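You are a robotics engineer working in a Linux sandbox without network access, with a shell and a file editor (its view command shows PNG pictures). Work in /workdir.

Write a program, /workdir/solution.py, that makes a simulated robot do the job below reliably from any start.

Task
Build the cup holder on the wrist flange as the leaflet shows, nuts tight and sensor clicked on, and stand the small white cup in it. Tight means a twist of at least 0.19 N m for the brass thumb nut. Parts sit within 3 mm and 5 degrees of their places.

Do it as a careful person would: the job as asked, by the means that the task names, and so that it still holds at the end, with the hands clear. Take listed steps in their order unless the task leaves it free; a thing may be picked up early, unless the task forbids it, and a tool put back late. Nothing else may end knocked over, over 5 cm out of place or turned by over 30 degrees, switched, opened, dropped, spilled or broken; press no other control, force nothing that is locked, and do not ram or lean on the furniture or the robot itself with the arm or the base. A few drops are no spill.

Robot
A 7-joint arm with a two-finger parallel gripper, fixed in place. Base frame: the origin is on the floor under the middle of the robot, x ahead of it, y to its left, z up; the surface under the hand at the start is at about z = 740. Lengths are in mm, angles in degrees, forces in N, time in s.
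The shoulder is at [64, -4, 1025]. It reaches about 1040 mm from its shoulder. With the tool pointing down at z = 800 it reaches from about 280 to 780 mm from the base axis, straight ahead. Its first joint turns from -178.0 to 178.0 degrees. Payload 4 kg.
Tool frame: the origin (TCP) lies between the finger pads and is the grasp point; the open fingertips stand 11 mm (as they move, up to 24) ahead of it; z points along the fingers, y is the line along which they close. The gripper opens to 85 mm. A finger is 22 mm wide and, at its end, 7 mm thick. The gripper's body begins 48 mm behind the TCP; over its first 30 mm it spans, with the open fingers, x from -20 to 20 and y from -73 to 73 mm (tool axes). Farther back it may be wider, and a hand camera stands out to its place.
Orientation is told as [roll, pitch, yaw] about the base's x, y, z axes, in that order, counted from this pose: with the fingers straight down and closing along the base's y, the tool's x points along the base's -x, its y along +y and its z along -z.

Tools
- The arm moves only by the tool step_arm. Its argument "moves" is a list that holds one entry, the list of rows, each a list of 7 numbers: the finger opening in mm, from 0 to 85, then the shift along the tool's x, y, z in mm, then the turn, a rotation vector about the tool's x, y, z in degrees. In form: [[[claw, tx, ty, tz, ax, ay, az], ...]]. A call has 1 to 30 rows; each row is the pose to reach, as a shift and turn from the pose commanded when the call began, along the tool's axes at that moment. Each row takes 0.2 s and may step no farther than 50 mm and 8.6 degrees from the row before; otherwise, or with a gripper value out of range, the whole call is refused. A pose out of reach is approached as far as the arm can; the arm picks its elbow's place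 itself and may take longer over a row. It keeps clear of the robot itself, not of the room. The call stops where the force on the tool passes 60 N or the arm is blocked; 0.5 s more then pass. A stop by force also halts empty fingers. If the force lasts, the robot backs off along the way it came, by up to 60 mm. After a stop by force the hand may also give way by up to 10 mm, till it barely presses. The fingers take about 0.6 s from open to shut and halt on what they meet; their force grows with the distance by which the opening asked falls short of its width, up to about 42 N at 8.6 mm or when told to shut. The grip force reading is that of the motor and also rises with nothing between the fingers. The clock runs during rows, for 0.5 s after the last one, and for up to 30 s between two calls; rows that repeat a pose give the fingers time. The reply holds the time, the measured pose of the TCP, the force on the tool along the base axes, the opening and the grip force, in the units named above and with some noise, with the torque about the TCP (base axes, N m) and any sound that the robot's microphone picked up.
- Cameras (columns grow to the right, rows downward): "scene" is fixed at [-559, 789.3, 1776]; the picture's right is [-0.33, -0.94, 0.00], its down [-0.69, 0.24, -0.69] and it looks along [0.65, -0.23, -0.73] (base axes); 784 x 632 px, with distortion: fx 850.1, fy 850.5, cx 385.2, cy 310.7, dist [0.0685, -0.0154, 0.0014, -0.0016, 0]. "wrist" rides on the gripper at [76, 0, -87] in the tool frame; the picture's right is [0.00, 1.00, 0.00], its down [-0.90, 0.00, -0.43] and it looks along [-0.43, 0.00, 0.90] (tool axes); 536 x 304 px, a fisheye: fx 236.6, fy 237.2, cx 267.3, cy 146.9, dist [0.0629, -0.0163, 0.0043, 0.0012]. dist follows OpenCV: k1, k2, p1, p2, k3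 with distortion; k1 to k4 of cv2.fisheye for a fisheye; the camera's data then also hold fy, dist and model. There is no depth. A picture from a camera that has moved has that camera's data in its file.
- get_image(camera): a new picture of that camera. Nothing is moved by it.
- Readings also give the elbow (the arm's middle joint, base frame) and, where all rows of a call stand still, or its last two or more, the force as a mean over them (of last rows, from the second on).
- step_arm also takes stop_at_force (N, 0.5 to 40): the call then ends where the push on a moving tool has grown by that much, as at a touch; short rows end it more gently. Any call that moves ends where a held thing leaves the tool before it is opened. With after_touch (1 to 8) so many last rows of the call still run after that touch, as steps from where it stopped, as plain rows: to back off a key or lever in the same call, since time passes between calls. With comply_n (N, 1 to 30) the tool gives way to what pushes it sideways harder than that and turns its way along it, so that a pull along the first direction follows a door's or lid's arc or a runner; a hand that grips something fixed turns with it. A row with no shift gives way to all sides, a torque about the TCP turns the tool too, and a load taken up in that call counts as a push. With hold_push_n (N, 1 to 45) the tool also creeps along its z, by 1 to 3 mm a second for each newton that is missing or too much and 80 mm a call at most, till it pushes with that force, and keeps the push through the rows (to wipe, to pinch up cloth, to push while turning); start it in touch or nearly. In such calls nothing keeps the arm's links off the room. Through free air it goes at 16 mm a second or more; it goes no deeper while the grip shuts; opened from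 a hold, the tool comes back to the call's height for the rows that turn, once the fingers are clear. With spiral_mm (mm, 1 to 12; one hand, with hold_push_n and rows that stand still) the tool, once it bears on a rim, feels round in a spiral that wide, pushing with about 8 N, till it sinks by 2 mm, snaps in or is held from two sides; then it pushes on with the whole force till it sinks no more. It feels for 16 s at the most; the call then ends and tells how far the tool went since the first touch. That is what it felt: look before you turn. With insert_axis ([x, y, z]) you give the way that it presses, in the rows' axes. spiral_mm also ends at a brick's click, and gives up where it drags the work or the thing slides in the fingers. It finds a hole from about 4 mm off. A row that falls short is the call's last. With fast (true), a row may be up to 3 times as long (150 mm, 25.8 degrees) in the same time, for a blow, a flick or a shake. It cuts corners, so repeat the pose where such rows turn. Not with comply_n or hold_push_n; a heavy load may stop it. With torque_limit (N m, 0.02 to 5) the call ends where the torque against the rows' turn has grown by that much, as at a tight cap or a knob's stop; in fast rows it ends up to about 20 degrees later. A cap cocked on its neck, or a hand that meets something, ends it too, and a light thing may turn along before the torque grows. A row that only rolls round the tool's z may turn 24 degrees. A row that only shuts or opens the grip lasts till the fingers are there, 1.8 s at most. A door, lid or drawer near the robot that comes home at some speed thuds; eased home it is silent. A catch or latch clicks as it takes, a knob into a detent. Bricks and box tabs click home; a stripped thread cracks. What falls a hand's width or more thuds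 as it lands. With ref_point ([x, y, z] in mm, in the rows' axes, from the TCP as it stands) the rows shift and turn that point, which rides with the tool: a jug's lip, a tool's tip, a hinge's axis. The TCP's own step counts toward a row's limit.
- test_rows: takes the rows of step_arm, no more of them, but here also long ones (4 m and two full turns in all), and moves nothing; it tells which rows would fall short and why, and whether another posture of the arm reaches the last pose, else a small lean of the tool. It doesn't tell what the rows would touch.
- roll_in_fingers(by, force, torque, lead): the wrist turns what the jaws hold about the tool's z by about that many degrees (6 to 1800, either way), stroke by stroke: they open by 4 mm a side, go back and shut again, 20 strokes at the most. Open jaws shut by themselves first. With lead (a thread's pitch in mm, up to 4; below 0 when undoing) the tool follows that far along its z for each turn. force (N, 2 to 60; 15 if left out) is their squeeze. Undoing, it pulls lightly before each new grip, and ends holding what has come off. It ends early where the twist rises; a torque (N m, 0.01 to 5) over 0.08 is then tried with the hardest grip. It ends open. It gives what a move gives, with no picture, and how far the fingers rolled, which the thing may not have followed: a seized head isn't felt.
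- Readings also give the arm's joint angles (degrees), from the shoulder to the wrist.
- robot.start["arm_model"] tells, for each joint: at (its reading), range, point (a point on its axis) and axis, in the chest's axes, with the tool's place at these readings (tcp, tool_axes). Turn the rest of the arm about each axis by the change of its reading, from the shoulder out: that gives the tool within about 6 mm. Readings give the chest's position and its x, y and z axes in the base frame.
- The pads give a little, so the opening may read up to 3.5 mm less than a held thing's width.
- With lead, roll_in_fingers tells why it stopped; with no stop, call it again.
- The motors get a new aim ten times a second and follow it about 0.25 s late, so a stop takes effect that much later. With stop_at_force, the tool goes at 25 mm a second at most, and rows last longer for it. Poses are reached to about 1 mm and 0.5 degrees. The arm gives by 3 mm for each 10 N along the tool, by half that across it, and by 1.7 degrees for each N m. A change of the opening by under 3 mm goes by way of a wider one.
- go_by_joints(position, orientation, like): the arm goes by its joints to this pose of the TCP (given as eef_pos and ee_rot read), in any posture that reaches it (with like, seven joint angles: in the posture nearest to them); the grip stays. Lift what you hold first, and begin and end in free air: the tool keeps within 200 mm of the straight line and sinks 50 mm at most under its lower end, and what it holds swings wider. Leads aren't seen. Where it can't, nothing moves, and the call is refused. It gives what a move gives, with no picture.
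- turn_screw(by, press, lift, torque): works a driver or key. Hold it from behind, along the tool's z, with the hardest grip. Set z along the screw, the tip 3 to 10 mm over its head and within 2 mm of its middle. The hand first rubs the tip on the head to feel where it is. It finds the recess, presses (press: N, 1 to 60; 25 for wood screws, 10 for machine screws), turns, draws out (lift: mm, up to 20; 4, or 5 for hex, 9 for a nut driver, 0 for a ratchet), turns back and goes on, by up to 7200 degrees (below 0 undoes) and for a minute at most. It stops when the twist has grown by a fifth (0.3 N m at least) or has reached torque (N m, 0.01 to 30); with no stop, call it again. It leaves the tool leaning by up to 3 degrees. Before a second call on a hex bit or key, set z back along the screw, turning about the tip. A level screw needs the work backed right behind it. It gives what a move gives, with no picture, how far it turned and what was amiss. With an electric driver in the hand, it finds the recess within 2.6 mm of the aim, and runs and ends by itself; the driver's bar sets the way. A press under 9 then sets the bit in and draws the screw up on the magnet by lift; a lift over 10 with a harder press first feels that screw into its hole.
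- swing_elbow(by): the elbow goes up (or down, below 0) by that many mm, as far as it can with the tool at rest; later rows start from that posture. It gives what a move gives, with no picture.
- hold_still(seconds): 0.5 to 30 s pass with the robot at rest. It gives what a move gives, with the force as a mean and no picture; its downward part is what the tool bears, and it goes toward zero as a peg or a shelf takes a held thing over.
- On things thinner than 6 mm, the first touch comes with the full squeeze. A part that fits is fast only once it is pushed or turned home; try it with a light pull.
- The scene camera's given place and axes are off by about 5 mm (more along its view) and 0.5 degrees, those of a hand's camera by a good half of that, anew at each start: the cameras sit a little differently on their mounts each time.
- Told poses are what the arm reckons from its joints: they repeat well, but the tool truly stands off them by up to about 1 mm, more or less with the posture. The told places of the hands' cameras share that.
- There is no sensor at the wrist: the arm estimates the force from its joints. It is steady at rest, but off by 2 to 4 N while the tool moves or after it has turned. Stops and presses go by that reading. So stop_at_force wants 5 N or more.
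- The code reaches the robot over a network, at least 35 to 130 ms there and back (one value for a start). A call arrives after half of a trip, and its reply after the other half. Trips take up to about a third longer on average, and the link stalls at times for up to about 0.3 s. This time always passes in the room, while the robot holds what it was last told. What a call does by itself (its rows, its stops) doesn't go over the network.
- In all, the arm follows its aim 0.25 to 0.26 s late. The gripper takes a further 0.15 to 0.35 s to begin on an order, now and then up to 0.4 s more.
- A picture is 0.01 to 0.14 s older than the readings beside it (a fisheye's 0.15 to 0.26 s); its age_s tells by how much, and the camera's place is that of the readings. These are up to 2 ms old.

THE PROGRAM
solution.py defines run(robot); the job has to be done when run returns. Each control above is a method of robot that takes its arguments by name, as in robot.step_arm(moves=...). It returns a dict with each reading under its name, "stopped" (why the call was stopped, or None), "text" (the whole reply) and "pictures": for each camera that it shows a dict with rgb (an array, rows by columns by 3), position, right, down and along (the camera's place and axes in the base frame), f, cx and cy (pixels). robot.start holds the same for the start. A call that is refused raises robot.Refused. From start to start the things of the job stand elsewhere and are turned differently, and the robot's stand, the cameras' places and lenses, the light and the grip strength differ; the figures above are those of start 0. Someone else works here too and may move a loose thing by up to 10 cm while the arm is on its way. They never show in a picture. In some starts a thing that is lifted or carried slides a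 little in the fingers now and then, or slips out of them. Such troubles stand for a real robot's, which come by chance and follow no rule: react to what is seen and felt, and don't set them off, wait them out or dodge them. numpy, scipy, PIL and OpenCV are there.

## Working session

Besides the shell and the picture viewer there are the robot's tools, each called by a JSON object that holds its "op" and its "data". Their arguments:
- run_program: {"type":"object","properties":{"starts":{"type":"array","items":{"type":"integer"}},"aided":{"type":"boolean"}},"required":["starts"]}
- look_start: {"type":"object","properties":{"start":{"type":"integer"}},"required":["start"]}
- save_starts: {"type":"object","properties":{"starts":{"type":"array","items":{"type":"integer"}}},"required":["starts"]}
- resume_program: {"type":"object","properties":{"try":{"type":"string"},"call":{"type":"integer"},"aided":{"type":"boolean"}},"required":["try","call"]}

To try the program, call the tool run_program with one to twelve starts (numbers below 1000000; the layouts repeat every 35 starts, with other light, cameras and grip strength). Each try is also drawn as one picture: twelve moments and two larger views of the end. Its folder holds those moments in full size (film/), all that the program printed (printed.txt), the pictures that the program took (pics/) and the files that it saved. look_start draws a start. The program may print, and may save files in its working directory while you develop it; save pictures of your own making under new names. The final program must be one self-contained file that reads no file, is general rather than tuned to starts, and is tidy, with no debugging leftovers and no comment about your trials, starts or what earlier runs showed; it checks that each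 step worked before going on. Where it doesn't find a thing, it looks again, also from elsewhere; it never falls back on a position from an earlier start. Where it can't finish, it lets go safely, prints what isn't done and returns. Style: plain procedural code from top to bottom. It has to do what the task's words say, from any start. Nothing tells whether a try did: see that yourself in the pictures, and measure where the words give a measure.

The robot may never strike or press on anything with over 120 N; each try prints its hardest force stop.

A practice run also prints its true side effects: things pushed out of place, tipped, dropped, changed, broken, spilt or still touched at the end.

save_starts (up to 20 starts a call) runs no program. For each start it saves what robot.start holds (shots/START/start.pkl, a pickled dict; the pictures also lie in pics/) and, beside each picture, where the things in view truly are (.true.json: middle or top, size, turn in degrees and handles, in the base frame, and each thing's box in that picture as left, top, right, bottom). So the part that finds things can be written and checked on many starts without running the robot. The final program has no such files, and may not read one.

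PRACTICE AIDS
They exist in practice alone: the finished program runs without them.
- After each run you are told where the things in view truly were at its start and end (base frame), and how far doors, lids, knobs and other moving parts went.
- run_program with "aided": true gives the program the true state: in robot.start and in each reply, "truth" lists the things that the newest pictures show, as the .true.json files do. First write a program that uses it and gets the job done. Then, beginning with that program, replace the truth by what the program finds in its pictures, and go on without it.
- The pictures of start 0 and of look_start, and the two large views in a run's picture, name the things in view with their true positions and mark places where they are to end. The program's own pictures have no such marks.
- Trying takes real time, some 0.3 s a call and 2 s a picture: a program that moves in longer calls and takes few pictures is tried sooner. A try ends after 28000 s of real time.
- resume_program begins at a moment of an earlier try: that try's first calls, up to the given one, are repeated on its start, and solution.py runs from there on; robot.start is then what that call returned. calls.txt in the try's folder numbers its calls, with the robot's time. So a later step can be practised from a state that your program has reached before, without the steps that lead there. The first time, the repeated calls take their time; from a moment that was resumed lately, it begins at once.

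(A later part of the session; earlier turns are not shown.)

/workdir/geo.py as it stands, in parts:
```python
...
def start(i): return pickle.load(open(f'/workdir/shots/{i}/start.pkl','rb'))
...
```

View /workdir/v/ends.png

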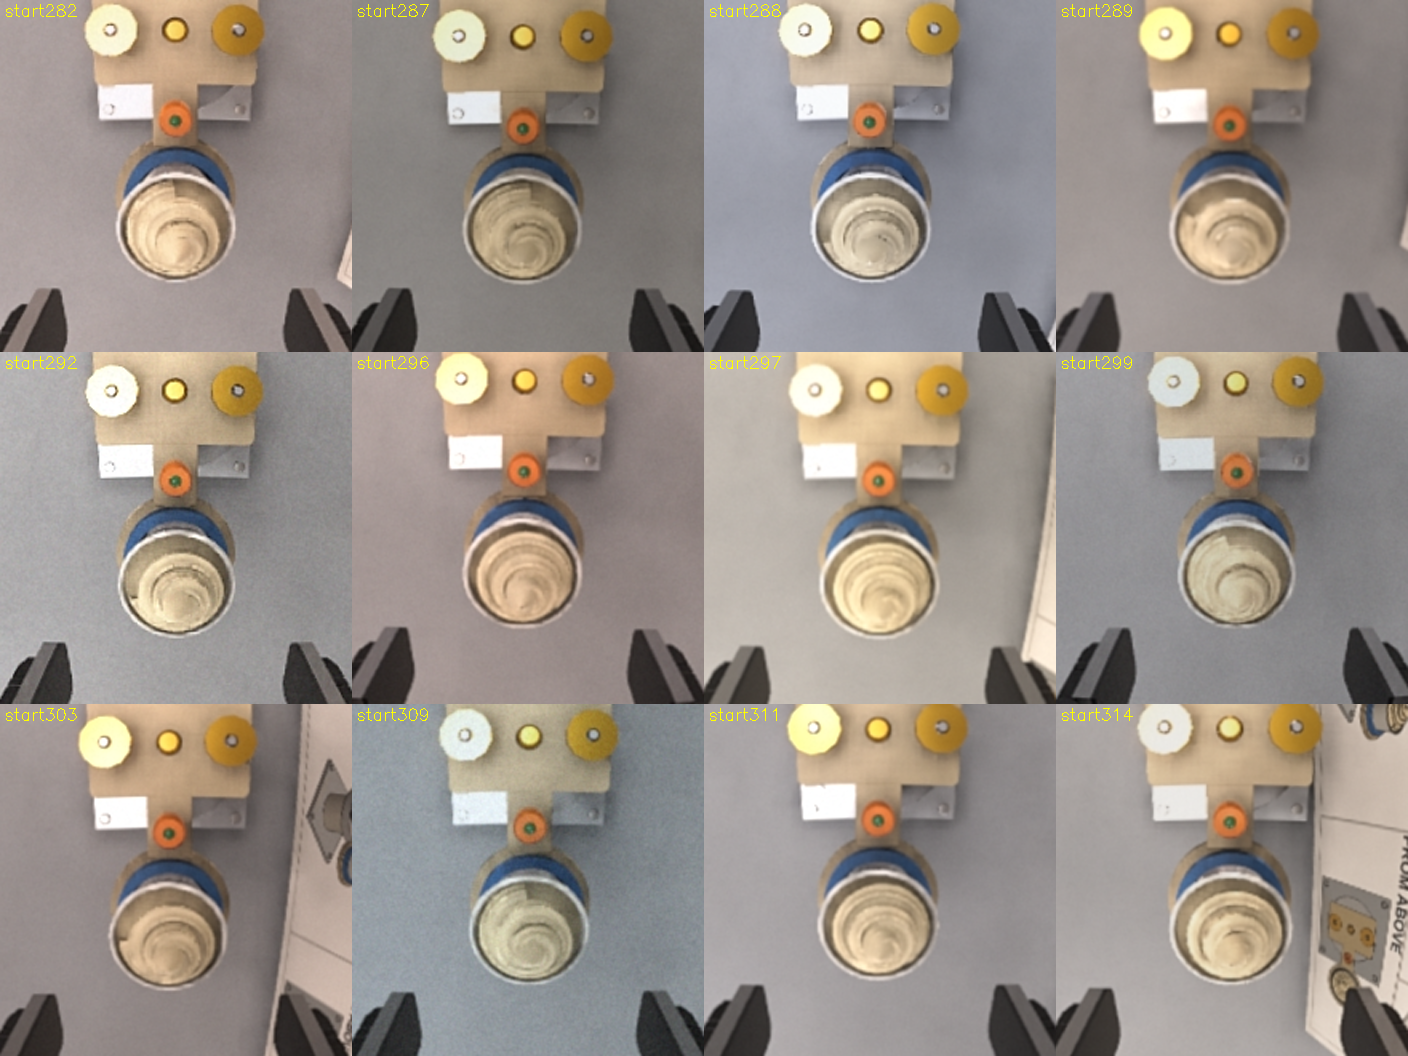

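```bash
cd /workdir && sed -n 700,1050p solution.py
```

```text
        pose = np.r_[radius * heading(azimuth), TABLE + 320, 0, 12, azimuth - 90]
        try:
            if views or 'stand' in places:
                travel(pose)
            else:
                go_elbow_up(pose)
            views.append(look())
        except Trouble as trouble:
            print('Left out a view:', trouble)
    if not views:
        raise Trouble('the hand finds no place to look from')
    return views


def views_round(point, height, turns, offset=0):
    """Pictures from over the point, or from as near as the hand gets, with the hand at those turns."""
    (radius, azimuth), points, views = from_shoulder(point), obstacles(None), []
    rise()
    state['opening'] = 85
    for yaw in azimuth + np.array(turns):
        for reach in np.arange(max(radius, 310), 280, -15):
            pose = upright(*(state['shoulder'][:2] + reach * heading(azimuth) - offset * heading(yaw)), height, yaw)
            if arm_strain(pose) < 45 and clearance(pose, 85, points) > 12:
                travel(pose)
                views.append(look())
                break
    if not views:
        raise Trouble('the hand finds no place to look from')
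    return views


def find_stand():
    """Finds the stand and the leaflet, and measures the stand and the camera's mount from all sides.
    Gives the pictures."""
    far, facing = [], bearing(state['centre']) - 90 + np.arange(-72, 73, 4)
    slack, mount_slack = (7, 7, 0, 0, 0, 7), (4, 4, 4, 0.55, 0.55, 0.55)
    for radius in (540, 440, 600):
        far += sweep(radius)
        state['table colour'], state['mount'] = table_colour(far, state['centre']), np.zeros(6)
        stand, score = search(LOOKS['stand'], far, state['centre'], 320, yaws=facing)
        if score < 0.55:
            continue
        places['stand'] = stand
        places['leaflet'], _ = search(LOOKS['leaflet'], far, put(stand, [0, 180, 0]), 200,
                                      yaws=stand[5] + np.arange(-40, 41, 2))
        stand, state['mount'], _ = fit(EDGES['stand'], far, stand, slack, (), (5, 4, 3, 2), mount_slack)
        views = far + views_round(stand, TABLE + 200, (-60, -140, -220, -300))
        places['stand'], state['mount'], share = fit(EDGES['stand'], views, stand, slack, (),
                                                     (6, 5, 4, 3, 2, 1.5, 1.5), mount_slack)
        if share > 0.4:
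            return views
    raise Trouble('the tool stand is not in sight')


def survey():
    """Finds all the things. A part that does not show plainly is left to be sought from nearer by."""
    views = find_stand()
    for name in LOOSE:
        places[name], score = search(LOOKS[kind_of(name)], views, places['stand'], 520, screens(TABLE),
                                     obstacles(name), YAWS.get(name, [0]))
        if name in SEATS and score < SURE[kind_of(name)]:
            doubtful.add(name)
    spread = put(inverse(places['stand']), obstacles(None))[:, :2]
    state['table'] = spread.min(axis=0), spread.max(axis=0)


def measure(name, views, pose):
    """Fits a thing at its known roll. Gives its pose and the share of its edges that agree.
    The two edges of the cup's thin rim are easily mixed up, so it is fitted from all round."""
    kind, roll = kind_of(name), roll_of(name, pose)
    floor = floor_of(kind, pose)
    if not roll:
        slack = (5, 5, 4 * (floor > TABLE + 30 and len(views) > 2), 0, 0, 5 * (kind in YAWS))
        starts = [pose] + [pose + upright(*shift) for shift in ring(2.5, 0, n=5) if kind == 'cup']
        return max((fit(EDGES[kind], views, start, slack, screens(floor))[::2] for start in starts),
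                   key=lambda fitted: fitted[1])
    slack = (5, 5, 0, 0, 0, 0) if roll == 180 else (5, 0, 5, 0, 12, 0)
    pose, _, share = fit(FALLEN_EDGES[kind], views, pose, slack, screens(floor), (6, 4, 3, 2, 1.5, 1.5))
    return resting(kind, (*pose[:2], floor), roll, pose[5]), share


def in_sight(kind, views, pose):
    """How much of a thing at that pose the pictures show, from 0 for next to nothing to 1 for enough."""
    points, hiding = put(pose, SOLIDS[kind]), screens(floor_of(kind, pose))
    return ramp(np.mean([sample(open_sight(view, hiding), project(view, points)) for view in views]), 0.1, 0.6)


def lamp_amiss(view, pose):
    """How plainly the sensor's green lamp is not at the end that the pose takes for its top (0 to 1)."""
    ray = view['position'] - middle('sensor', pose)
    facing = axes(pose)[:, 2] @ ray / np.linalg.norm(ray)
    pixels = project(view, put(pose, ring(1.5, 22 * (facing > 0), n=6)))
    green = sample(cues(view)['green'], pixels).max()
    return ramp(facing * (1 - 2 * green), 0.2, 0.6) * sample(open_sight(view), pixels).min()


def best_rest(name, views, guesses):
    """Fits each guess as it is and turned end for end. Gives the pose that agrees best, and its share."""
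    kind, rated, twins = kind_of(name), [], []
    for guess, other, turn in itertools.product(guesses, ROLLS.get(kind, []), (0, 180)):
        roll = roll_of(name, guess)
        if (roll % 180 and other % 180 and (other != roll or turn)) or (roll + other == turn == 180):
            twins.append(turned(kind, guess, other, guess[5] + turn))
    for guess in guesses + twins:
        pose, share = measure(name, views, guess)
        share *= in_sight(kind, views, pose)
        merit = share + 0.06 * (axes(pose)[:, 2] @ axes(places[name])[:, 2] > 0.8)
        if kind == 'sensor':
            merit -= 0.4 * np.mean([lamp_amiss(view, pose) for view in views])
        rated.append((merit, pose, share))
    return max(rated, key=lambda entry: entry[0])[1:]


def likely_poses(name, views, point, half, tried=()):
    """Where round the point the thing shows best, standing or lying, on the table, on the stand's foot
    or on its top. Each find is a score, which is over 1 where it is likely, and a pose."""
    kind, stand, finds = kind_of(name), places['stand'], []
    taken, areas = np.vstack([obstacles(name), *tried]), [(upright(*point[:2], TABLE), half)]
    if apart(point, stand) < half + 70:
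        top = 80 + 12 * len({'spacer', 'arm'} & set(mounted))
        areas += [(raised(stand, height), 70) for height in (8, top)]
    for centre, span in areas:
        pose, score = search(LOOKS[kind], views, centre, span, screens(centre[2]), taken, YAWS.get(kind, [0]))
        finds.append((score / SURE[kind], pose))
        if kind in ROLLS:
            pose, score = search(lying_look(kind), views, centre, span, screens(centre[2]), taken, range(0, 360, 10))
            finds.append((score / 0.65, resting(kind, pose, ROLLS[kind][1], pose[5])))
    return sorted(finds, key=lambda find: -find[0])


def spot(name, view, half, least_share=0.45):
    """Follows a thing whose way of resting is known, and notes where it is. Where its looks do not lead
    to it, its edges have to show plainly, in full sight at its last place."""
    kind, last = kind_of(name), places[name]
    guesses = [(last, least_share)]
    if not roll_of(name) and last[2] < TABLE + 1:
        found, score = search(LOOKS[kind], [view], last, half, screens(TABLE), obstacles(name), YAWS.get(kind, [0]))
        guesses = [(found, least_share)] if score > SURE[kind] else []
        guesses += [(last, 0.75)] if in_sight(kind, [view], last) == 1 else []
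    for guess, least in guesses:
        pose, share = measure(name, [view], guess)
        if share > least:
            places[name] = pose
            return True
    return False


def askew(name, views, guesses):
    """Fits a part that leans on something, from guesses that are leant all ways. Gives its pose and share."""
    kind, fits = kind_of(name), []
    pivot, slack = upright(0, 0, GRIPS[kind][4][0]), (6, 6, 6, 12, 12, 6 * (kind in YAWS))
    for guess, way, (lean, lift) in itertools.product(guesses, range(0, 360, 60), ((10, 0), (10, 8), (30, 8))):
        start = compose(compose(raised(guess, lift), pivot), compose(np.r_[0, 0, 0, lean * heading(way), 0], -pivot))
        pose, _, share = fit(FALLEN_EDGES.get(kind, EDGES[kind]), views, start, slack, screens(guess[2]),
                             (8, 6, 4, 3, 2, 1.5))
        fits.append((pose, share * in_sight(kind, views, pose)))
    pose, share = max(fits, key=lambda fitted: fitted[1])
    if kind in ROLLS:
        lean, way = np.degrees(np.arccos(axes(pose)[2, 2])), bearing(axes(pose)[:, 2])
        pose[3:] = (0, lean, way) if lean < 55 else (lean, 0, way + 90)
    return pose, share - 0.15


def examine(name, point):
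    """Looks closely from three sides whether the thing is at the point, and notes how it rests."""
    kind, views = kind_of(name), views_round(point, safe_height(), (-90, -180, -270), 30)
    finds = [pose for score, pose in likely_poses(name, views, point, 50)[:3] if score > 0.7]
    seats = [raised(seat_of(name), height) for height in (0, 5) if apart(point, seat_of(name)) < 50]
    swung = [turned(kind, pose, pose[3], pose[5] + turn) for pose in finds if pose[3] for turn in (45, 90, 135)]
    pose, share = best_rest(name, views, finds + swung + seats) if finds or seats else (None, 0)
    if finds and share < 0.6:
        pose, share = max((pose, share), askew(name, views, [pose, finds[0]] + seats[1:]), key=lambda fitted: fitted[1])
    if share > 0.45:
        places[name] = pose
        doubtful.discard(name)
    return share > 0.45


def seek(name):
    """Looks for a thing at its last known place, then round about, then over the whole table."""
    last, views, tried = places[name], [], []
    if examine(name, last):
        return
    for centre, half in ((last, 220), (places['stand'], 520)):
        views += views_round(centre, TABLE + 280, (-90, -180, -270)) + (sweep() if views else [])
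        for some in [views] * 3 + [[view] for view in views]:
            score, guess = likely_poses(name, some, centre, half, tried)[0]
            if score > (0.75 if len(some) > 1 else 1) and len(tried) < 10:
                if examine(name, guess):
                    return
                tried.append(put(guess, np.vstack([SOLIDS[kind_of(name)], ring(12, 8)])))
    raise Impasse('the %s is not in sight' % name)


# ---------------------------------------------------------------- handling the parts

# The width between the pads, the opening to go down with, the opening that holds, the fingertips'
# height on the upright part, and the heights between which its flanks take the pads.
GRIPS = {'pin': (12, 30, 0, 24, (12, 38)), 'spacer': (56, 72, 0, 3, (0, 12)), 'arm': (24, 42, 0, 3, (0, 12)),
         'nut': (24, 40, 0, 5, (5, 14)), 'sensor': (16, 32, 0, 11, (6, 21)), 'liner': (60, 74, 0, 16, (15, 24)),
         'cup': (57, 74, 52, 39, (50, 56))}
TILTS = (0, 5, 10, 20, 30, 40, 50, 60, -5, -10, -20, -30)

# Each part's seat in the stand's axes (x towards the ring, y along the studs), and the height at which
# its underside meets the first hole, stud or peg on the way there.
SEATS = {'pin': (upright(0, 0, 68, -90), 80), 'spacer': (upright(0, 0, 80, -90), 116.5),
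         'arm': (upright(0, 0, 92), 116.5), 'first nut': (upright(0, 30, 104, -90), 116.5),
         'second nut': (upright(0, -30, 104, -90), 116.5), 'sensor': (upright(44.5, 0, 104), 112),
         'liner': (upright(92, 0, 86), 100), 'cup': (upright(92, 0, 89.5), 110)}


def seat_of(name):
    return compose(places['stand'], SEATS[name][0])


def obstacles(but, things=None):
    things = places if things is None else things
    return np.vstack([put(pose, SOLIDS[kind_of(name)]) for name, pose in things.items() if name != but])


def clearance(pose, opening, points):
    """The least distance from the hand, on its way straight down, to the points and the table."""
    body = backed(pose, 150)
    points = points[np.hypot(*(points - body[:3])[:, :2].T) < 130 + 230 * np.hypot(*axes(pose)[:2, 2])]
    points = (points - np.arange(0, 160, 10)[:, None, None] * UP).reshape(-1, 3)
    local = (points[points[:, 2] > TABLE] - pose[:3]) @ axes(pose) @ DOWN
    local[:, 1] = abs(local[:, 1])
    local = local[(abs(local[:, 0] - 20) < 110) & (local[:, 1] < 100) & (local[:, 2] < 50)][:, None]
    boxes = np.vstack([finger_boxes(opening), HAND_BOXES])
    gaps = np.maximum(np.maximum(boxes[:, 0] - local, local - boxes[:, 1]), 0)
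    corners = np.array([corner for box in HAND_BOXES for corner in itertools.product(*box.T)])
    return np.linalg.norm(gaps, axis=2).min(initial=put(pose, corners @ DOWN)[:, 2].min() - TABLE)


def off_floor(tips, floor):
    """The fingertips' pose, raised till their lower corners pass over the floor."""
    return raised(tips, max(floor + 2 + 11 * np.sin(np.radians(abs(tips[4]))) - tips[2], 0))


def upright_grasps(name):
    """The ways to take an upright part. Each has a cost, the fingertips' pose, the width and the opening,
    the spin that brings a round part's axes into line with the hand, and the roll to set the part down
    at, which is None where it can be mounted from that grasp."""
    kind = kind_of(name)
    (width, opening, _, height, _), floor = GRIPS[kind], floor_of(kind, places[name])
    if kind == 'arm':
        holds = [(yaw / 18, (x, 0, yaw), width, opening, x == 44) for x in (44, 40, 49) for yaw in (0, 180)]
        holds += [(5, (0, y, yaw), 56, 72, False) for y in (-28, 28) for yaw in (90, 270)]
    elif kind == 'spacer':
        holds = [(abs(x) / 4, (x, 0, yaw), width, opening, x == 0) for x in (0, -20, 20) for yaw in (0, 180)]
        holds += [(20, (0, 0, yaw + skew), width, 85, False) for skew in (-22, 22) for yaw in (0, 180)]
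    else:
        yaws = np.arange(0, 360, 15) + places['stand'][5] - places[name][5]
        holds = [(3 * abs(shift) + less, (*(shift * heading(yaw)), yaw), width, opening - less, shift == 0)
                 for yaw in yaws for less in (0, 7) for shift in ((0, -6, 6) if width < 30 else (0,))]
    for (cost, (x, y, yaw), width, opening, central), tilt in itertools.product(holds, TILTS):
        tips = np.r_[[x, y] - 4 * np.sin(np.radians(tilt)) * heading(yaw), height, 0, tilt, yaw]
        goal = None if central and tilt == 0 else 0
        tips = off_floor(compose(places[name], tips), floor)
        yield cost + abs(tilt) + 60 * (goal == 0), tips, width, opening, yaw, goal


def fallen_grasps(name):
    """The ways to take a part that lies or is upside down; those that turn it up a stage cost less."""
    kind, roll = kind_of(name), roll_of(name)
    width, opening, _, _, span = GRIPS[kind]
    flank, floor = line(span[0] * UP, span[1] * UP, 10), floor_of(kind, places[name])
    better = ROLLS[kind][ROLLS[kind].index(roll) - 1]
    for spin in range(0, 360, 20) if roll == 180 else (0, 180) if kind == 'pin' else [0]:
        part = turned(kind, places[name], roll, places[name][5] + spin)
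        for side, tilt, goal, less in itertools.product((-90, 90), TILTS, (better, roll), (0, 7)):
            tips = off_floor(backed(np.r_[put(part, flank.mean(axis=0)), 0, tilt, part[5] + side], -8), floor)
            turn = compose(resting(kind, floor * UP, goal, part[5]), inverse(part))
            after = compose(turn, tips)
            if abs(after[3]) < 1 and -46 < after[4] < 66:
                tips = compose(inverse(turn), off_floor(after, floor))
                on_pad = put(inverse(tips), put(part, flank))
                cover = np.mean((abs(on_pad[:, 0]) < 10) & (on_pad[:, 2] > 1))
                cost = 80 + abs(tilt) if goal == roll else max(-35 - after[4], 0)
                if cover > 0.2:
                    yield cost + less + 30 * (1 - cover), tips, width, opening - less, spin, goal
    if roll == 90:
        length = PROFILES[kind][-1][1]
        for side, tilt in itertools.product((0, 180), TILTS):
            tips = np.r_[middle(kind, places[name])[:2], floor, 0, tilt, places[name][5] + side]
            yield 110 + abs(tilt), off_floor(tips, floor), length, length + 14, 0, roll


def plan_grasp(name, things=None, barred=()):
    """The handiest grasp that is in reach and keeps the hand clear of everything else, or None."""
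    others, best, least = obstacles(name, things), None, np.inf
    ways = fallen_grasps(name) if roll_of(name) else upright_grasps(name)
    for cost, tips, width, opening, spin, goal in sorted(ways, key=lambda way: way[0]):
        if cost >= least:
            break
        pose = backed(tips, fingertip(width))
        cost += arm_strain(pose) + abs(wrap(pose[5] - state['aim'][5])) / 25
        if cost >= least or any(near(pose, bad, 15, 4) for bad in barred):
            continue
        room = clearance(pose, opening, others)
        room = min(room, clearance(pose, width, others)) if room > 1 else room
        cost += 2 * max(9 - room, 0) ** 2
        if room > 1 and cost < least and (opening == 85 or clearance(pose, opening, solid(name)) > 1.5):
            best, least = dict(pose=pose, width=width, opening=opening, spin=spin, goal=goal, cost=cost), cost
    return best


def draw_out(name):
    """Hooks the shut fingers behind a part that cannot be gripped, and draws it to where it can."""
    was, points, others = places[name], solid(name), obstacles(name)
    centre, floor = points.mean(axis=0), points[:, 2].min()
    for turn, tilt, gap in itertools.product((0, -45, 45, -90, 90, -135, 135), TILTS[:8], (14, 22, 30)):
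        yaw = from_shoulder(centre)[1] + 180 + turn
        behind = centre[:2] + (((points - centre)[:, :2] @ heading(yaw)).min() - gap) * heading(yaw)
        start = backed(off_floor(np.r_[behind, floor + 3, 0, tilt, yaw], floor), fingertip(0))
        step = upright(*(20 * heading(yaw)), 0)
        if (arm_strain(start) + arm_strain(start + 4 * step) < np.inf and clearance(start, 0, points) > 2
                and all(clearance(start + k * step, 0, others) > 4 for k in range(5))
                and all(room_round(name, was + k * step) > 5 for k in range(1, 5)) and on_table(name, was + 4 * step)):
            break
    else:
        doubtful.add(name)
        raise Impasse('the hand cannot get at the %s' % name)
    rise()
    state['opening'] = 0
    travel(over(start))
    move(raised(start, points[:, 2].max() - floor + 10))
    doubtful.add(name)
    if not feel(start):
        feel(start + 4 * step, pace=5, force=15)
        places[name] = was + upright(*(hand() - start)[:2] - gap * heading(yaw), 0)
        move(state['aim'] - step / 4)


def close_in(name, grasp, high):
    """Comes down on the part, looks once more and shuts the fingers on it. Gives True where it is held."""
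    kind, planned = kind_of(name), places[name]
    state['opening'] = grasp['opening']
    tips = backed(grasp['pose'], -fingertip(grasp['width']))
    move(over(grasp['pose']), raised(grasp['pose'], solid(name)[:, 2].max() - tips[2] + 16))
    low = look()
    seen, share = measure(name, [low], planned)
    play = 3 + (PROFILES[kind][-1][1] / 25 if roll_of(name) else 0)
    if share < 0.3 and in_sight(kind, [low], planned) > 0.6 or apart(seen, planned) > play:
        return False
    places[name] = seen = best_rest(name, [high, low], [seen])[0]
    if not near(seen, planned, play + 1, 20):
        return False
    pose = compose(seen, compose(inverse(planned), grasp['pose']))
    feel(pose, pace=4)
    if not near(hand(), pose, 2.5, 3):
```

```bash
cd /workdir && sed -n 1050,1380p solution.py
```

```text
    if not near(hand(), pose, 2.5, 3):
        return False
    held = abs(grip(GRIPS[kind][2]) - grasp['width'] + 1) < 3.5
    if held and kind in YAWS and grasp['goal'] is None:
        again, share = measure(name, [look()], seen)
        held = share > 0.4 and near(again, seen, 4, 5)
    if not held:
        grip(grasp['opening'])
    return held


def way_out(points, width):
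    """The least level step that takes the gripped part, given by its points, from under what overhangs it."""
    others = obstacles(None)
    above = cKDTree(others[others[:, 2] > points[:, 2].max(), :2])
    for distance, way in itertools.product(range(0, 50, 5), range(0, 360, 30)):
        step = upright(*(distance * heading(way)), 0)
        if (above.query(points[:, :2] + step[:2])[0].min() > 6
                and (not distance or clearance(hand() + step, width, others) > 2)):
            return step
    return np.zeros(6)


def pick_up(name):
    """Takes the part from the table. Gives True where it can be mounted from this grasp."""
    kind, barred = kind_of(name), []
    for _ in range(10):
        if name in doubtful:
            seek(name)
        grasp = plan_grasp(name, barred=barred)
        if not grasp:
            draw_out(name)
            continue
        rise()
        state['opening'] = grasp['opening']
        try:
            travel(over(grasp['pose']))
            high = look()
            for other in SEATS:
                if other != name and other not in mounted and apart(places[other], places[name]) < 200:
                    spot(other, high, 110, least_share=0.65)
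            if not spot(name, high, 120):
                doubtful.add(name)
                continue
            better = plan_grasp(name, barred=barred)
            if not better or not near(over(better['pose']), hand(), 20, 20):
                continue
            grasp = better
            if not in_reach([over(grasp['pose']), grasp['pose']]):
                raise Trouble('the grasp is out of reach')
            if close_in(name, grasp, high):
                break
            doubtful.add(name)
        except Trouble as trouble:
            print('Trying another grasp:', trouble)
            barred.append(grasp['pose'])
    else:
        raise Impasse('the %s could not be taken' % name)
    roll, points, part = roll_of(name), solid(name), places.pop(name)
    if kind in ROLLS:
        spin = grasp['spin']
        part = turned(kind, part, roll, part[5] + spin) if roll else compose(part, upright(0, 0, 0, spin))
    inside = compose(inverse(hand()), part)
    if grasp['goal'] is None:
        inside[[1, 5]] = 0, 180 * round(inside[5] / 180)
    state['held'] = dict(grasp, name=name, pose=inside, width=state['reading']['width'])
    lifted, step = raised(state['aim'], 6), way_out(points, grasp['width'])
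    move(lifted, lifted + step, over(lifted + step), pace=20)
    return grasp['goal'] is None


def let_go():
    """Opens the fingers and draws them off the part."""
    held, state['held'] = state['held'], None
    places[held['name']] = compose(hand(), held['pose'])
    grip(held['opening'])
    rise()


def room_round(name, pose):
    """The gap, seen from above, between the part at that pose and all else, the arm's seat included."""
    points = np.vstack([obstacles(name), put(seat_of('arm'), SOLIDS['arm'])])
    return cKDTree(points[:, :2]).query(put(pose, SOLIDS[kind_of(name)])[:, :2])[0].min()


def on_table(name, pose):
    """Whether the part at that pose is about within the span of table that the things were found on."""
    local = put(inverse(places['stand']), put(pose, SOLIDS[kind_of(name)]))[:, :2]
    return np.all((local > state['table'][0] - 10) & (local < state['table'][1] + 10))


def free_spots(held):
    """Poses for the held part on the table; those that are roomy, near and back from its front edge come first."""
    name, stand, (low, high) = held['name'], places['stand'], state['table']
    rest, rated = resting(kind_of(name), TABLE * UP, held['goal'] or 0, 0), []
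    holder = compose(rest, inverse(held['pose']))
    for local in slab(low[0], high[0], low[1], 120, 0, 25):
        point = put(stand, local)
        radius, azimuth = from_shoulder(point)
        if not (300 < radius < 660 and azimuth < SWING and apart(point, stand) > 130):
            continue
        cost = apart(point, hand()) + 8 * max(radius - 600, 0) + 4 * max(low[1] + 100 - local[1], 0)
        for turn in (0, -45, 45, -90, 90):
            pose = rest + upright(*point[:2], 0, azimuth + 180 + turn - holder[5])
            strain = arm_strain(compose(pose, inverse(held['pose'])))
            room = room_round(name, pose) if strain < np.inf and on_table(name, pose) else 0
            if room > 15:
                rated.append((cost - 12 * min(room, 60) + 3 * strain, pose))
    return [pose for _, pose in sorted(rated, key=lambda entry: entry[0])]


def gets_on(name, pose):
    """Whether the part, once it rests at that pose, can be taken so as to be mounted or turned up."""
    places[name] = pose
    grasp, roll = plan_grasp(name), roll_of(name)
    del places[name]
    return grasp and grasp['goal'] != roll and grasp['cost'] < 50


def put_down():
    """Sets the held part down on a free patch of the table, where the next grasp is easy."""
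    held, name, points = state['held'], state['held']['name'], obstacles(None)
    pairs = [(part, compose(part, inverse(held['pose']))) for part in free_spots(held)]
    pairs = list(itertools.islice((pair for pair in pairs if clearance(pair[1], held['opening'], points) > 8), 60))
    for part, pose in itertools.chain((pair for pair in pairs if gets_on(name, pair[0])), pairs):
        if not any(near(pose, bad, 40, 20) for bad in held.setdefault('barred', [])):
            break
    else:
        raise Trouble('there is no free patch for the %s' % name)
    held['barred'].append(pose)
    travel(over(pose))
    move(raised(pose, 20))
    feel(raised(pose, -4), pace=2)
    move(raised(state['aim'], 0.7))
    let_go()
    places[name] = resting(kind_of(name), (*places[name][:2], TABLE), part[3], part[5])
    if abs(pose[4]) > 25 or part[3]:
        doubtful.add(name)


def clear_the_way():
    """Moves those parts away from the stand that would be hard to take once their turn has come."""
    waiting = [name for name in SEATS if name not in mounted]
    for name in waiting[:0:-1] * 2:
        if min(apart(places[name], places['stand']), apart(places[name], seat_of('cup'))) < 150:
            later = dict(places, **{other: seat_of(other) for other in waiting[:waiting.index(name)]})
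            then, now = plan_grasp(name, later), plan_grasp(name)
            if now and (not then or then['cost'] > now['cost'] + 25):
                pick_up(name)
                put_down()


# ---------------------------------------------------------------- assembling

def gauge():
    """Looks how far the held part has slid in the fingers. Gives the picture and the part's pose."""
    held, view = state['held'], look()
    kind, expected = kind_of(held['name']), compose(hand(), held['pose'])
    slack = (0.3 if kind in ('pin', 'nut', 'sensor') else 2, 0.3, 4, 0, 4 * (kind == 'liner'), 0)
    part, _, share = max((fit(EDGES[kind], [view], raised(expected, -drop), slack) for drop in (-4, 0, 4, 8)),
                         key=lambda result: result[2] - abs(result[0][2] - expected[2]) / 40)
    slid = expected[2] - part[2]
    if share < 0.3 or apart(part, expected) > 3 or not -6 < slid < GRIPS[kind][4][1] - GRIPS[kind][3] - 3:
        raise Trouble('the %s has shifted in the fingers' % held['name'])
    return view, part


def hook_in(view, liner):
    """Dips the held liner's edge into the ring, rocks it against the ring's wall and sets it upright."""
    places['liner'] = liner
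    hidden = ['liner', 'first nut', 'second nut', 'sensor']
    arm, _, share = fit(EDGES['arm'], [view], seat_of('arm'), (1, 1, 1, 0, 0, 1), hidden)
    del places['liner']
    mouth = compose(arm if share > 0.4 else seat_of('arm'), upright(92, 0, 8))
    steps = np.array([(2.5, 0, 7, 0, -8, 0), (2.5, 0, 1, 0, -8, 0), (-0.5, 2, 0, 0, -8, 0), (-1, -2, -1, 0, -8, 0),
                      (-2, 1, -2, 0, -8, 0), (-1.8, 0, -5, 0, -2, 0), (-0.3, 0, -7, 0, 0, 0)])
    move(*(compose(compose(mouth, step), compose(inverse(liner), view['hand'])) for step in steps), pace=1)


def insert(name):
    """Lowers the held part onto its seat; a nut as far as the start of the thread."""
    kind, held = kind_of(name), state['held']
    seat = raised(seat_of(name), 6 * (kind == 'nut'))
    if kind == 'spacer':
        held['pose'][5] = 0
    hover = raised(compose(seat, inverse(held['pose'])), TABLE + SEATS[name][1] + 12 - seat[2])

    def is_home():
        """The sensor's click tells; else the part's height, by where the hand stopped or by a new look."""
        if kind == 'sensor':
            state['clicked'] = 'snap' in state['reading']['text']
            return state['clicked']
        height, play = hand()[2] - view['hand'][2] + part[2] - seat[2], {'cup': 12, 'liner': 7}.get(kind, 2.5)
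        return height < play or gauge()[1][2] < seat[2] + play

    travel(over(hover))
    for _ in range(2 if kind == 'liner' else 1):
        move(hover)
        view, part = gauge()
        if kind == 'liner':
            hook_in(view, part)
        feel(raised(state['aim'], view['hand'][2] - part[2] + seat[2] - 3 - state['aim'][2]))
        if is_home():
            return
    if kind not in ('liner', 'cup'):
        press(25 if kind == 'sensor' else 12)
        if is_home():
            return
    raise Trouble('the %s does not go onto its seat' % name)


def roll_on(by, margin):
    """Rolls the nut on in the fingers. Gives True where it stopped against the twist of a tight nut."""
    reply = note(state['robot'].roll_in_fingers(by=by, lead=1, torque=margin * TIGHT))
    why = reply['stopped'] or ''
    return 'torque asked' in why or any(float(twist) >= TIGHT for twist in re.findall(r'([\d.]+) N m', why))


def wring(pose):
    """Takes the nut squarely and gives it a turn with the hardest grip."""
    state['opening'] = 40
    travel(over(pose))
    move(raised(pose, 16))
    feel(pose)
    grip(0)
    follow(between(state['aim'], state['aim'] + upright(0, 0, 0, -90), 9))
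    grip(34)


def tighten(name):
    """Runs the nut down till it stops against the twist, wrings it, and sees that it stops once more.
    The margin over the twist shrinks where the fingers slip before they reach it."""
    pose = backed(raised(seat_of(name), 5), fingertip(24))
    pose[5] = from_shoulder(pose)[1] + 240
    if np.linalg.norm(hand()[:3] - pose[:3]) > 14:
        wring(pose)
    stops = any(roll_on(1800, 1.3) for _ in range(4))
    for margin in (1.3, 1.3, 1.15, 1.1):
        wring(pose)
        stops += roll_on(720, margin)
        if stops == 2:
            break
    if not stops:
        doubtful.add(name)
        raise Impasse('the %s does not come tight' % name)


def sits(name):
    """Whether the part was last seen on its seat; a nut may still be at the start of the thread."""
    miss = places[name] - seat_of(name)
    return (np.hypot(*miss[:2]) < 2.5 and -3 < miss[2] < (9 if kind_of(name) == 'nut' else 3)
            and axes(places[name])[2, 2] > 0.997 and (name != 'sensor' or state['clicked']))


def check_seat(name):
    """Looks whether the part is on its seat, if need be from three more sides."""
    kind, seat, view = kind_of(name), seat_of(name), look()
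    part, share = measure(name, [view], seat)
    score = search(LOOKS[kind], [view], seat, 6, yaws=[seat[5]])[1]
    if share > 0.45 and score > SURE[kind] / 2 and near(part, seat, 3, 5):
        return True
    doubtful.add(name)
    return examine(name, seat) and sits(name) and places[name][2] < seat[2] + 3


def install(name):
    """Mounts one part. After a trouble it goes on from wherever the part is then."""
    patience = 16
    while patience > 0:
        patience -= 1
        try:
            if state['held']:
                put_down()
            for other in sorted(doubtful):
                seek(other)
            if not sits(name):
                if name in ('pin', 'arm'):
                    clear_the_way()
                if not pick_up(name):
                    continue
                insert(name)
                opening, state['held'], places[name] = state['held']['opening'], None, seat_of(name)
                if kind_of(name) != 'nut':
                    grip(opening)
            if kind_of(name) == 'nut':
                tighten(name)
            rise()
            if not check_seat(name):
                raise Trouble('the %s is not on its seat' % name)
            places[name] = seat_of(name)
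            mounted.append(name)
            return
        except (Trouble, state['robot'].Refused) as trouble:
            print('Trying again:', trouble)
            patience -= 5 * isinstance(trouble, Impasse)
    raise Trouble('the %s could not be mounted' % name)


def stand_down():
    """Leaves what the hand holds on a free patch, or else straight below, and draws the hand back."""
    for step in (put_down, lambda: feel(raised(state['aim'], -200)), let_go):
        try:
            if state['held']:
                step()
        except (Trouble, state['robot'].Refused) as trouble:
            print('While letting go:', trouble)
    try:
        rise()
    except (Trouble, state['robot'].Refused) as trouble:
        print('While drawing back:', trouble)


def run(robot):
    places.clear()
    mounted.clear()
    doubtful.clear()
    scene, model = robot.start['pictures']['scene'], robot.start['arm_model']
    state.update(robot=robot, opening=85, held=None, clicked=False, mount=np.zeros(6),
                 shoulder=np.add(robot.start['chest position'], model['point'][1]),
                 centre=scene['position'] + scene['along'] * (TABLE - scene['position'][2]) / scene['along'][2])
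    note(robot.start)
    try:
        survey()
        for name in SEATS:
            install(name)
        move(raised(state['aim'], 40))
        print('The cup holder is built and the cup stands in it.')
    except (Trouble, robot.Refused) as trouble:
        print('Stopped:', trouble)
        stand_down()
        print('Not done:', ', '.join(name for name in SEATS if name not in mounted))
```

View /workdir/runs/036_start297/film.png

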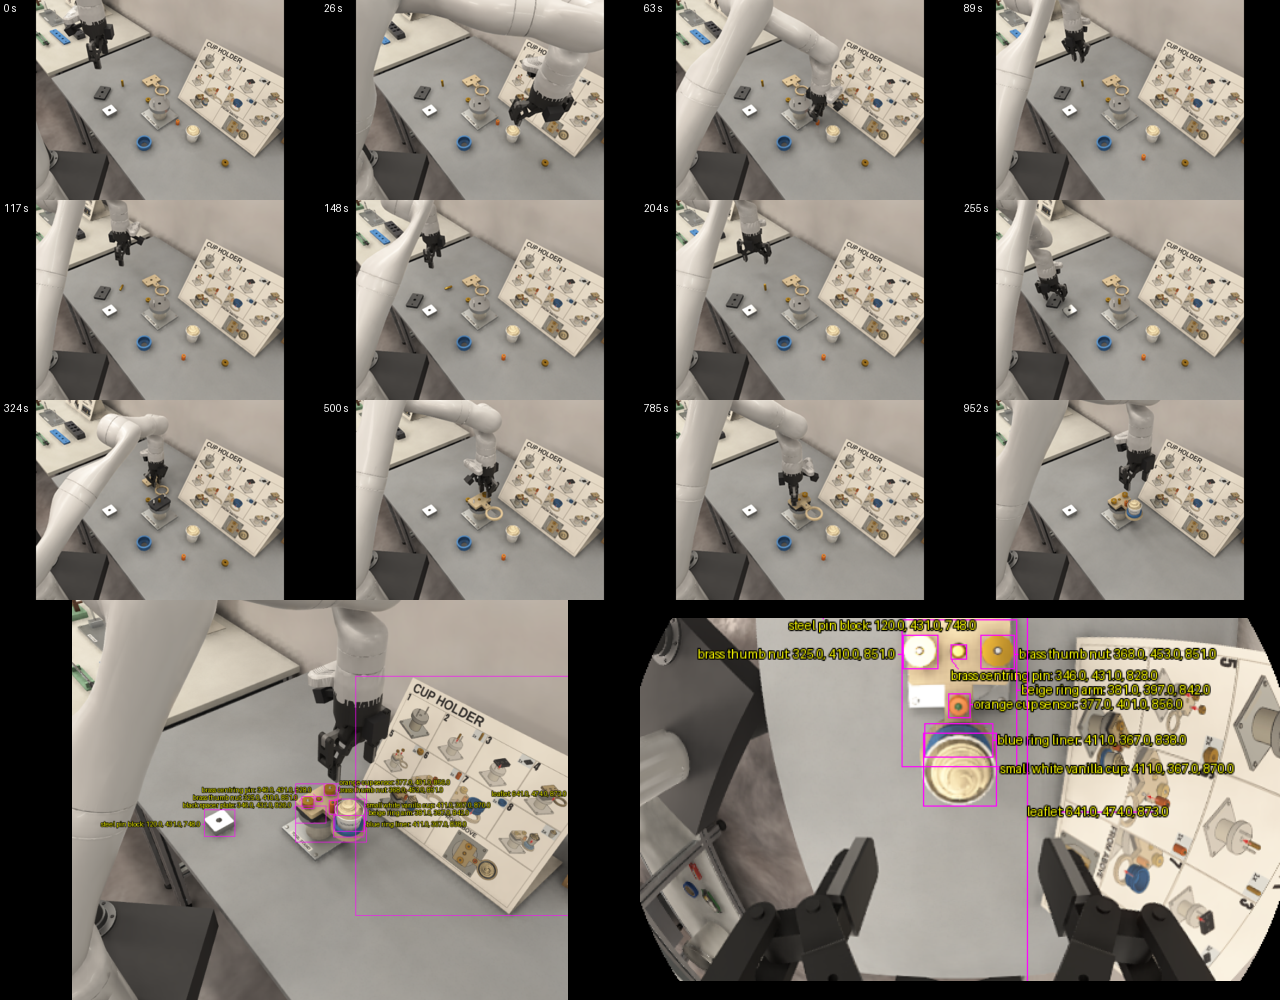

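View /workdir/runs/036_start303/film.png

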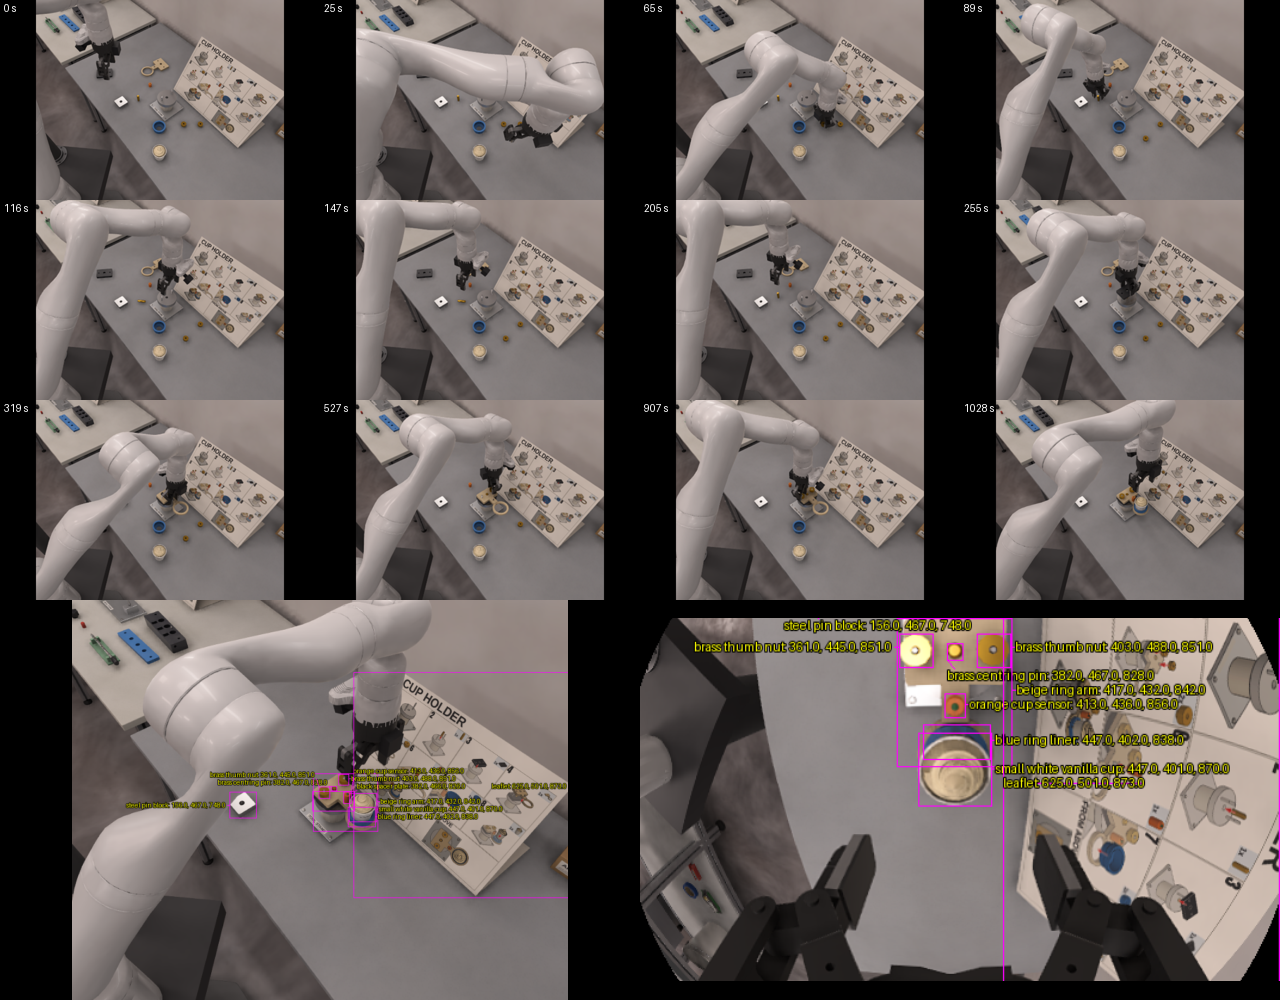

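View /workdir/runs/036_start311/film.png

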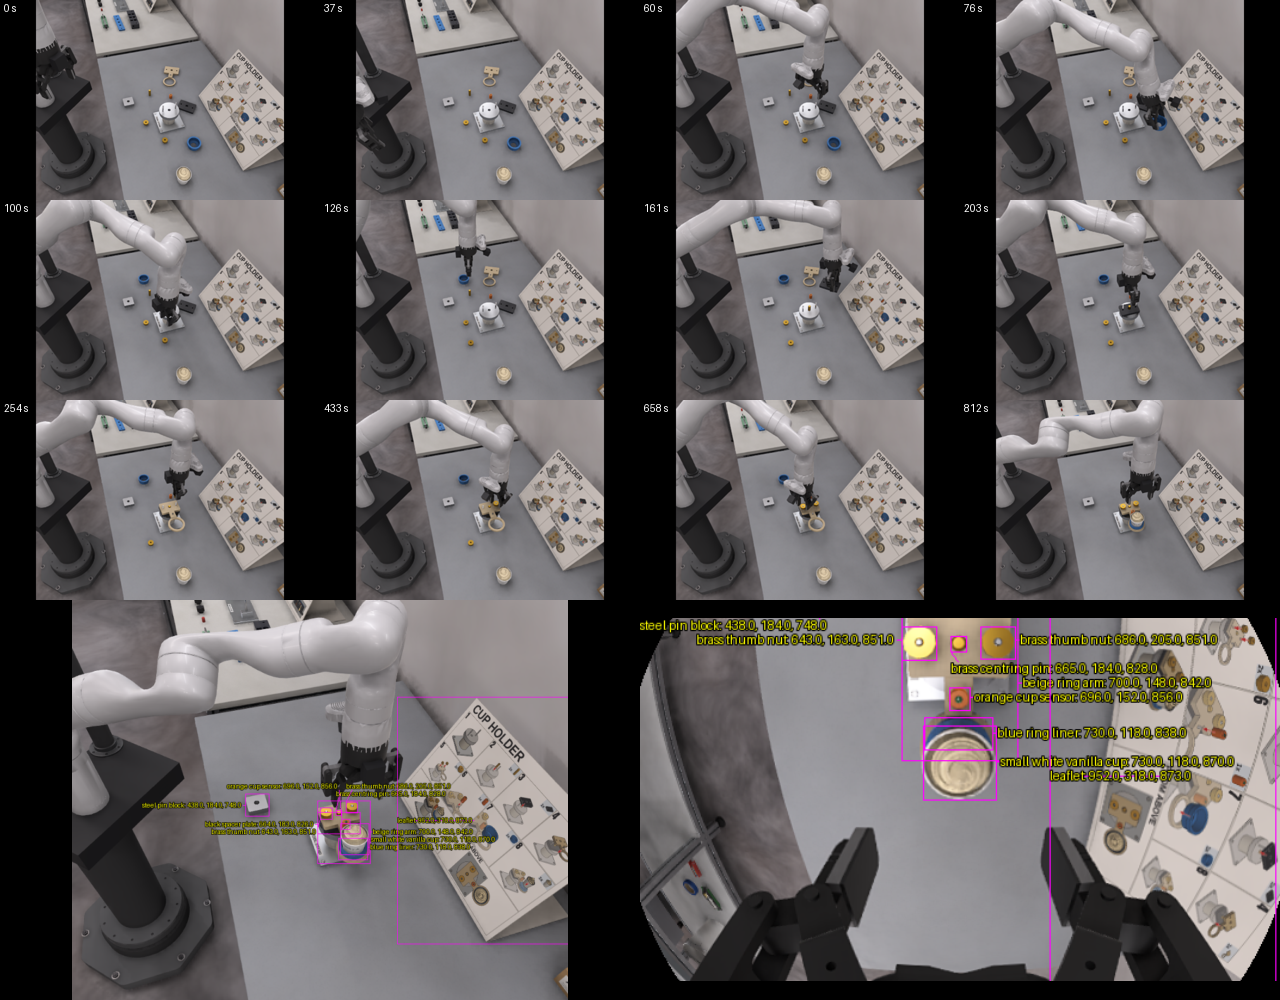

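```bash
cd /workdir && ls runs/036_start303; sed -n 250,276p runs/036_start303/calls.txt | cut -c1-220; grep -n -E "open\(|truth|pickle|import " solution.py; python lint.py | grep -v shadows
```

```text
calls.txt
film
film.png
pics
printed.txt
solution.py
250 341.0 s hold_still
251 341.0 s get_image
252 343.6 s step_arm
253 406.5 s roll_in_fingers
254 478.1 s roll_in_fingers
255 527.2 s roll_in_fingers
256 528.7 s step_arm
257 528.7 s test_rows
258 531.7 s step_arm
259 532.6 s step_arm
260 534.6 s step_arm
261 536.0 s step_arm
262 539.0 s step_arm
263 540.3 s step_arm
264 604.6 s roll_in_fingers
265 606.1 s step_arm
266 606.2 s test_rows
267 610.0 s step_arm
268 610.8 s step_arm
269 612.7 s step_arm
270 614.1 s step_arm
271 617.1 s step_arm
272 618.4 s step_arm
273 646.0 s roll_in_fingers
274 647.5 s step_arm
275 648.6 s hold_still
276 648.6 s get_image
6:import itertools
7:import re
9:import cv2
10:import numpy as np
11:from scipy.optimize import least_squares
12:from scipy.spatial import cKDTree
13:from scipy.spatial.transform import Rotation
unused top set()
long []
```

```bash
cd /workdir && cat > solution.py <<'EOF'
def run(robot):
    print('before:', robot.start['text'][:400])
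    reply = robot.roll_in_fingers(by=720, lead=1, torque=1.3 * 0.19)
    print('stopped:', reply['stopped'])
    print(reply['text'][:900])
EOF
echo ok
```

```text
ok
```

{"op": "resume_program", "data": {"try": "036_start303", "call": 272, "aided": false}}

```text
start 303: the program ran to its end; ended at 646 s after 1 calls; force stops 0; side effects: none; picture: runs/037_start303/film.png
truly, at the start (base frame, mm): brass centring pin middle [238.0, 492.0, 760.0], turned 99.0 degrees; black spacer plate middle [23.0, 654.0, 746.0], turned 103.0 degrees; beige ring arm middle [288.0, 724.0, 750.0], turned -140.0 degrees; blue ring liner middle [359.0, 343.0, 752.0], turned -68.0 degrees; small white vanilla cup middle [374.0, 212.0, 781.0], turned 132.0 degrees; brass thumb nut middle [470.0, 372.0, 747.0], turned 67.0 degrees; brass thumb nut middle [546.0, 380.0, 747.0], turned 74.0 degrees; orange cup sensor middle [285.0, 593.0, 751.0], turned 66.0 degrees; steel pin block middle [156.0, 467.0, 748.0], turned -45.0 degrees
truly, at the end (base frame, mm): brass centring pin middle [382.0, 467.0, 828.0], turned -134.0 degrees; black spacer plate middle [382.0, 466.0, 826.0], turned 135.0 degrees; beige ring arm middle [417.0, 432.0, 842.0], turned -45.0 degrees; blue ring liner middle [359.0, 343.0, 752.0], turned -68.0 degrees; small white vanilla cup middle [374.0, 212.0, 781.0], turned 132.0 degrees; brass thumb nut middle [403.0, 488.0, 851.0], turned 9.0 degrees; brass thumb nut middle [546.0, 380.0, 747.0], turned 74.0 degrees; orange cup sensor middle [285.0, 593.0, 751.0], turned 66.0 degrees; leaflet middle [625.0, 501.0, 873.0], turned -45.0 degrees; steel pin block middle [156.0, 467.0, 748.0], turned -45.0 degrees
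before: time_s: 618.4
eef_pos: [402.9, 487.3, 872.7]
ee_rot: [-0.3, 0.0, -154.7]
wrist_force: [0.3, -0.2, 0.1]
mean force: [0.33, -0.32, -0.12]
wrist_torque: [0.15, -0.04, 0.14]
width: 34.6
gripper_force: 0.0
joint angles: [53.4, 47.3, -2.5, 66.9, 1.7, 65.8, -30.5]
elbow: [248.9, 244.8, 1311.1]
joints allow a turn about the tool's z of: [170.0, -240.0]
chest position: [-0.0, -0.0, 1024.8]
chest axes: [[1.
stopped: the twist at the wrist rose to the torque asked for
time_s: 646.0
eef_pos: [402.8, 487.2, 872.8]
ee_rot: [0.0, -0.2, -128.9]
wrist_force: [-0.3, -0.2, 0.2]
mean force: [-0.34, -0.26, 0.01]
wrist_torque: [0.04, 0.04, -0.08]
width: 37.8
gripper_force: 0.1
joint angles: [50.3, 47.9, -9.3, 66.3, 7.5, 66.5, -8.5]
elbow: [263.0, 236.0, 1308.0]
chest position: [-0.0, -0.0, 1024.8]
chest axes: [[1.0, 0.0, 0.0], [0.0, 1.0, 0.0], [0.0, 0.0, 1.0]]
fingers rolled: 151.0
strokes: 4
stopped: the twist at the wrist rose to the torque asked for
```

```bash
cd /workdir && cp final_036.py solution.py && cmp solution.py runs/036_start303/solution.py && python -m py_compile solution.py && wc -l solution.py && tail -5 solution.py
```

```text
1380 solution.py
        print('The cup holder is built and the cup stands in it.')
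    except (Trouble, robot.Refused) as trouble:
        print('Stopped:', trouble)
        stand_down()
        print('Not done:', ', '.join(name for name in SEATS if name not in mounted))
```

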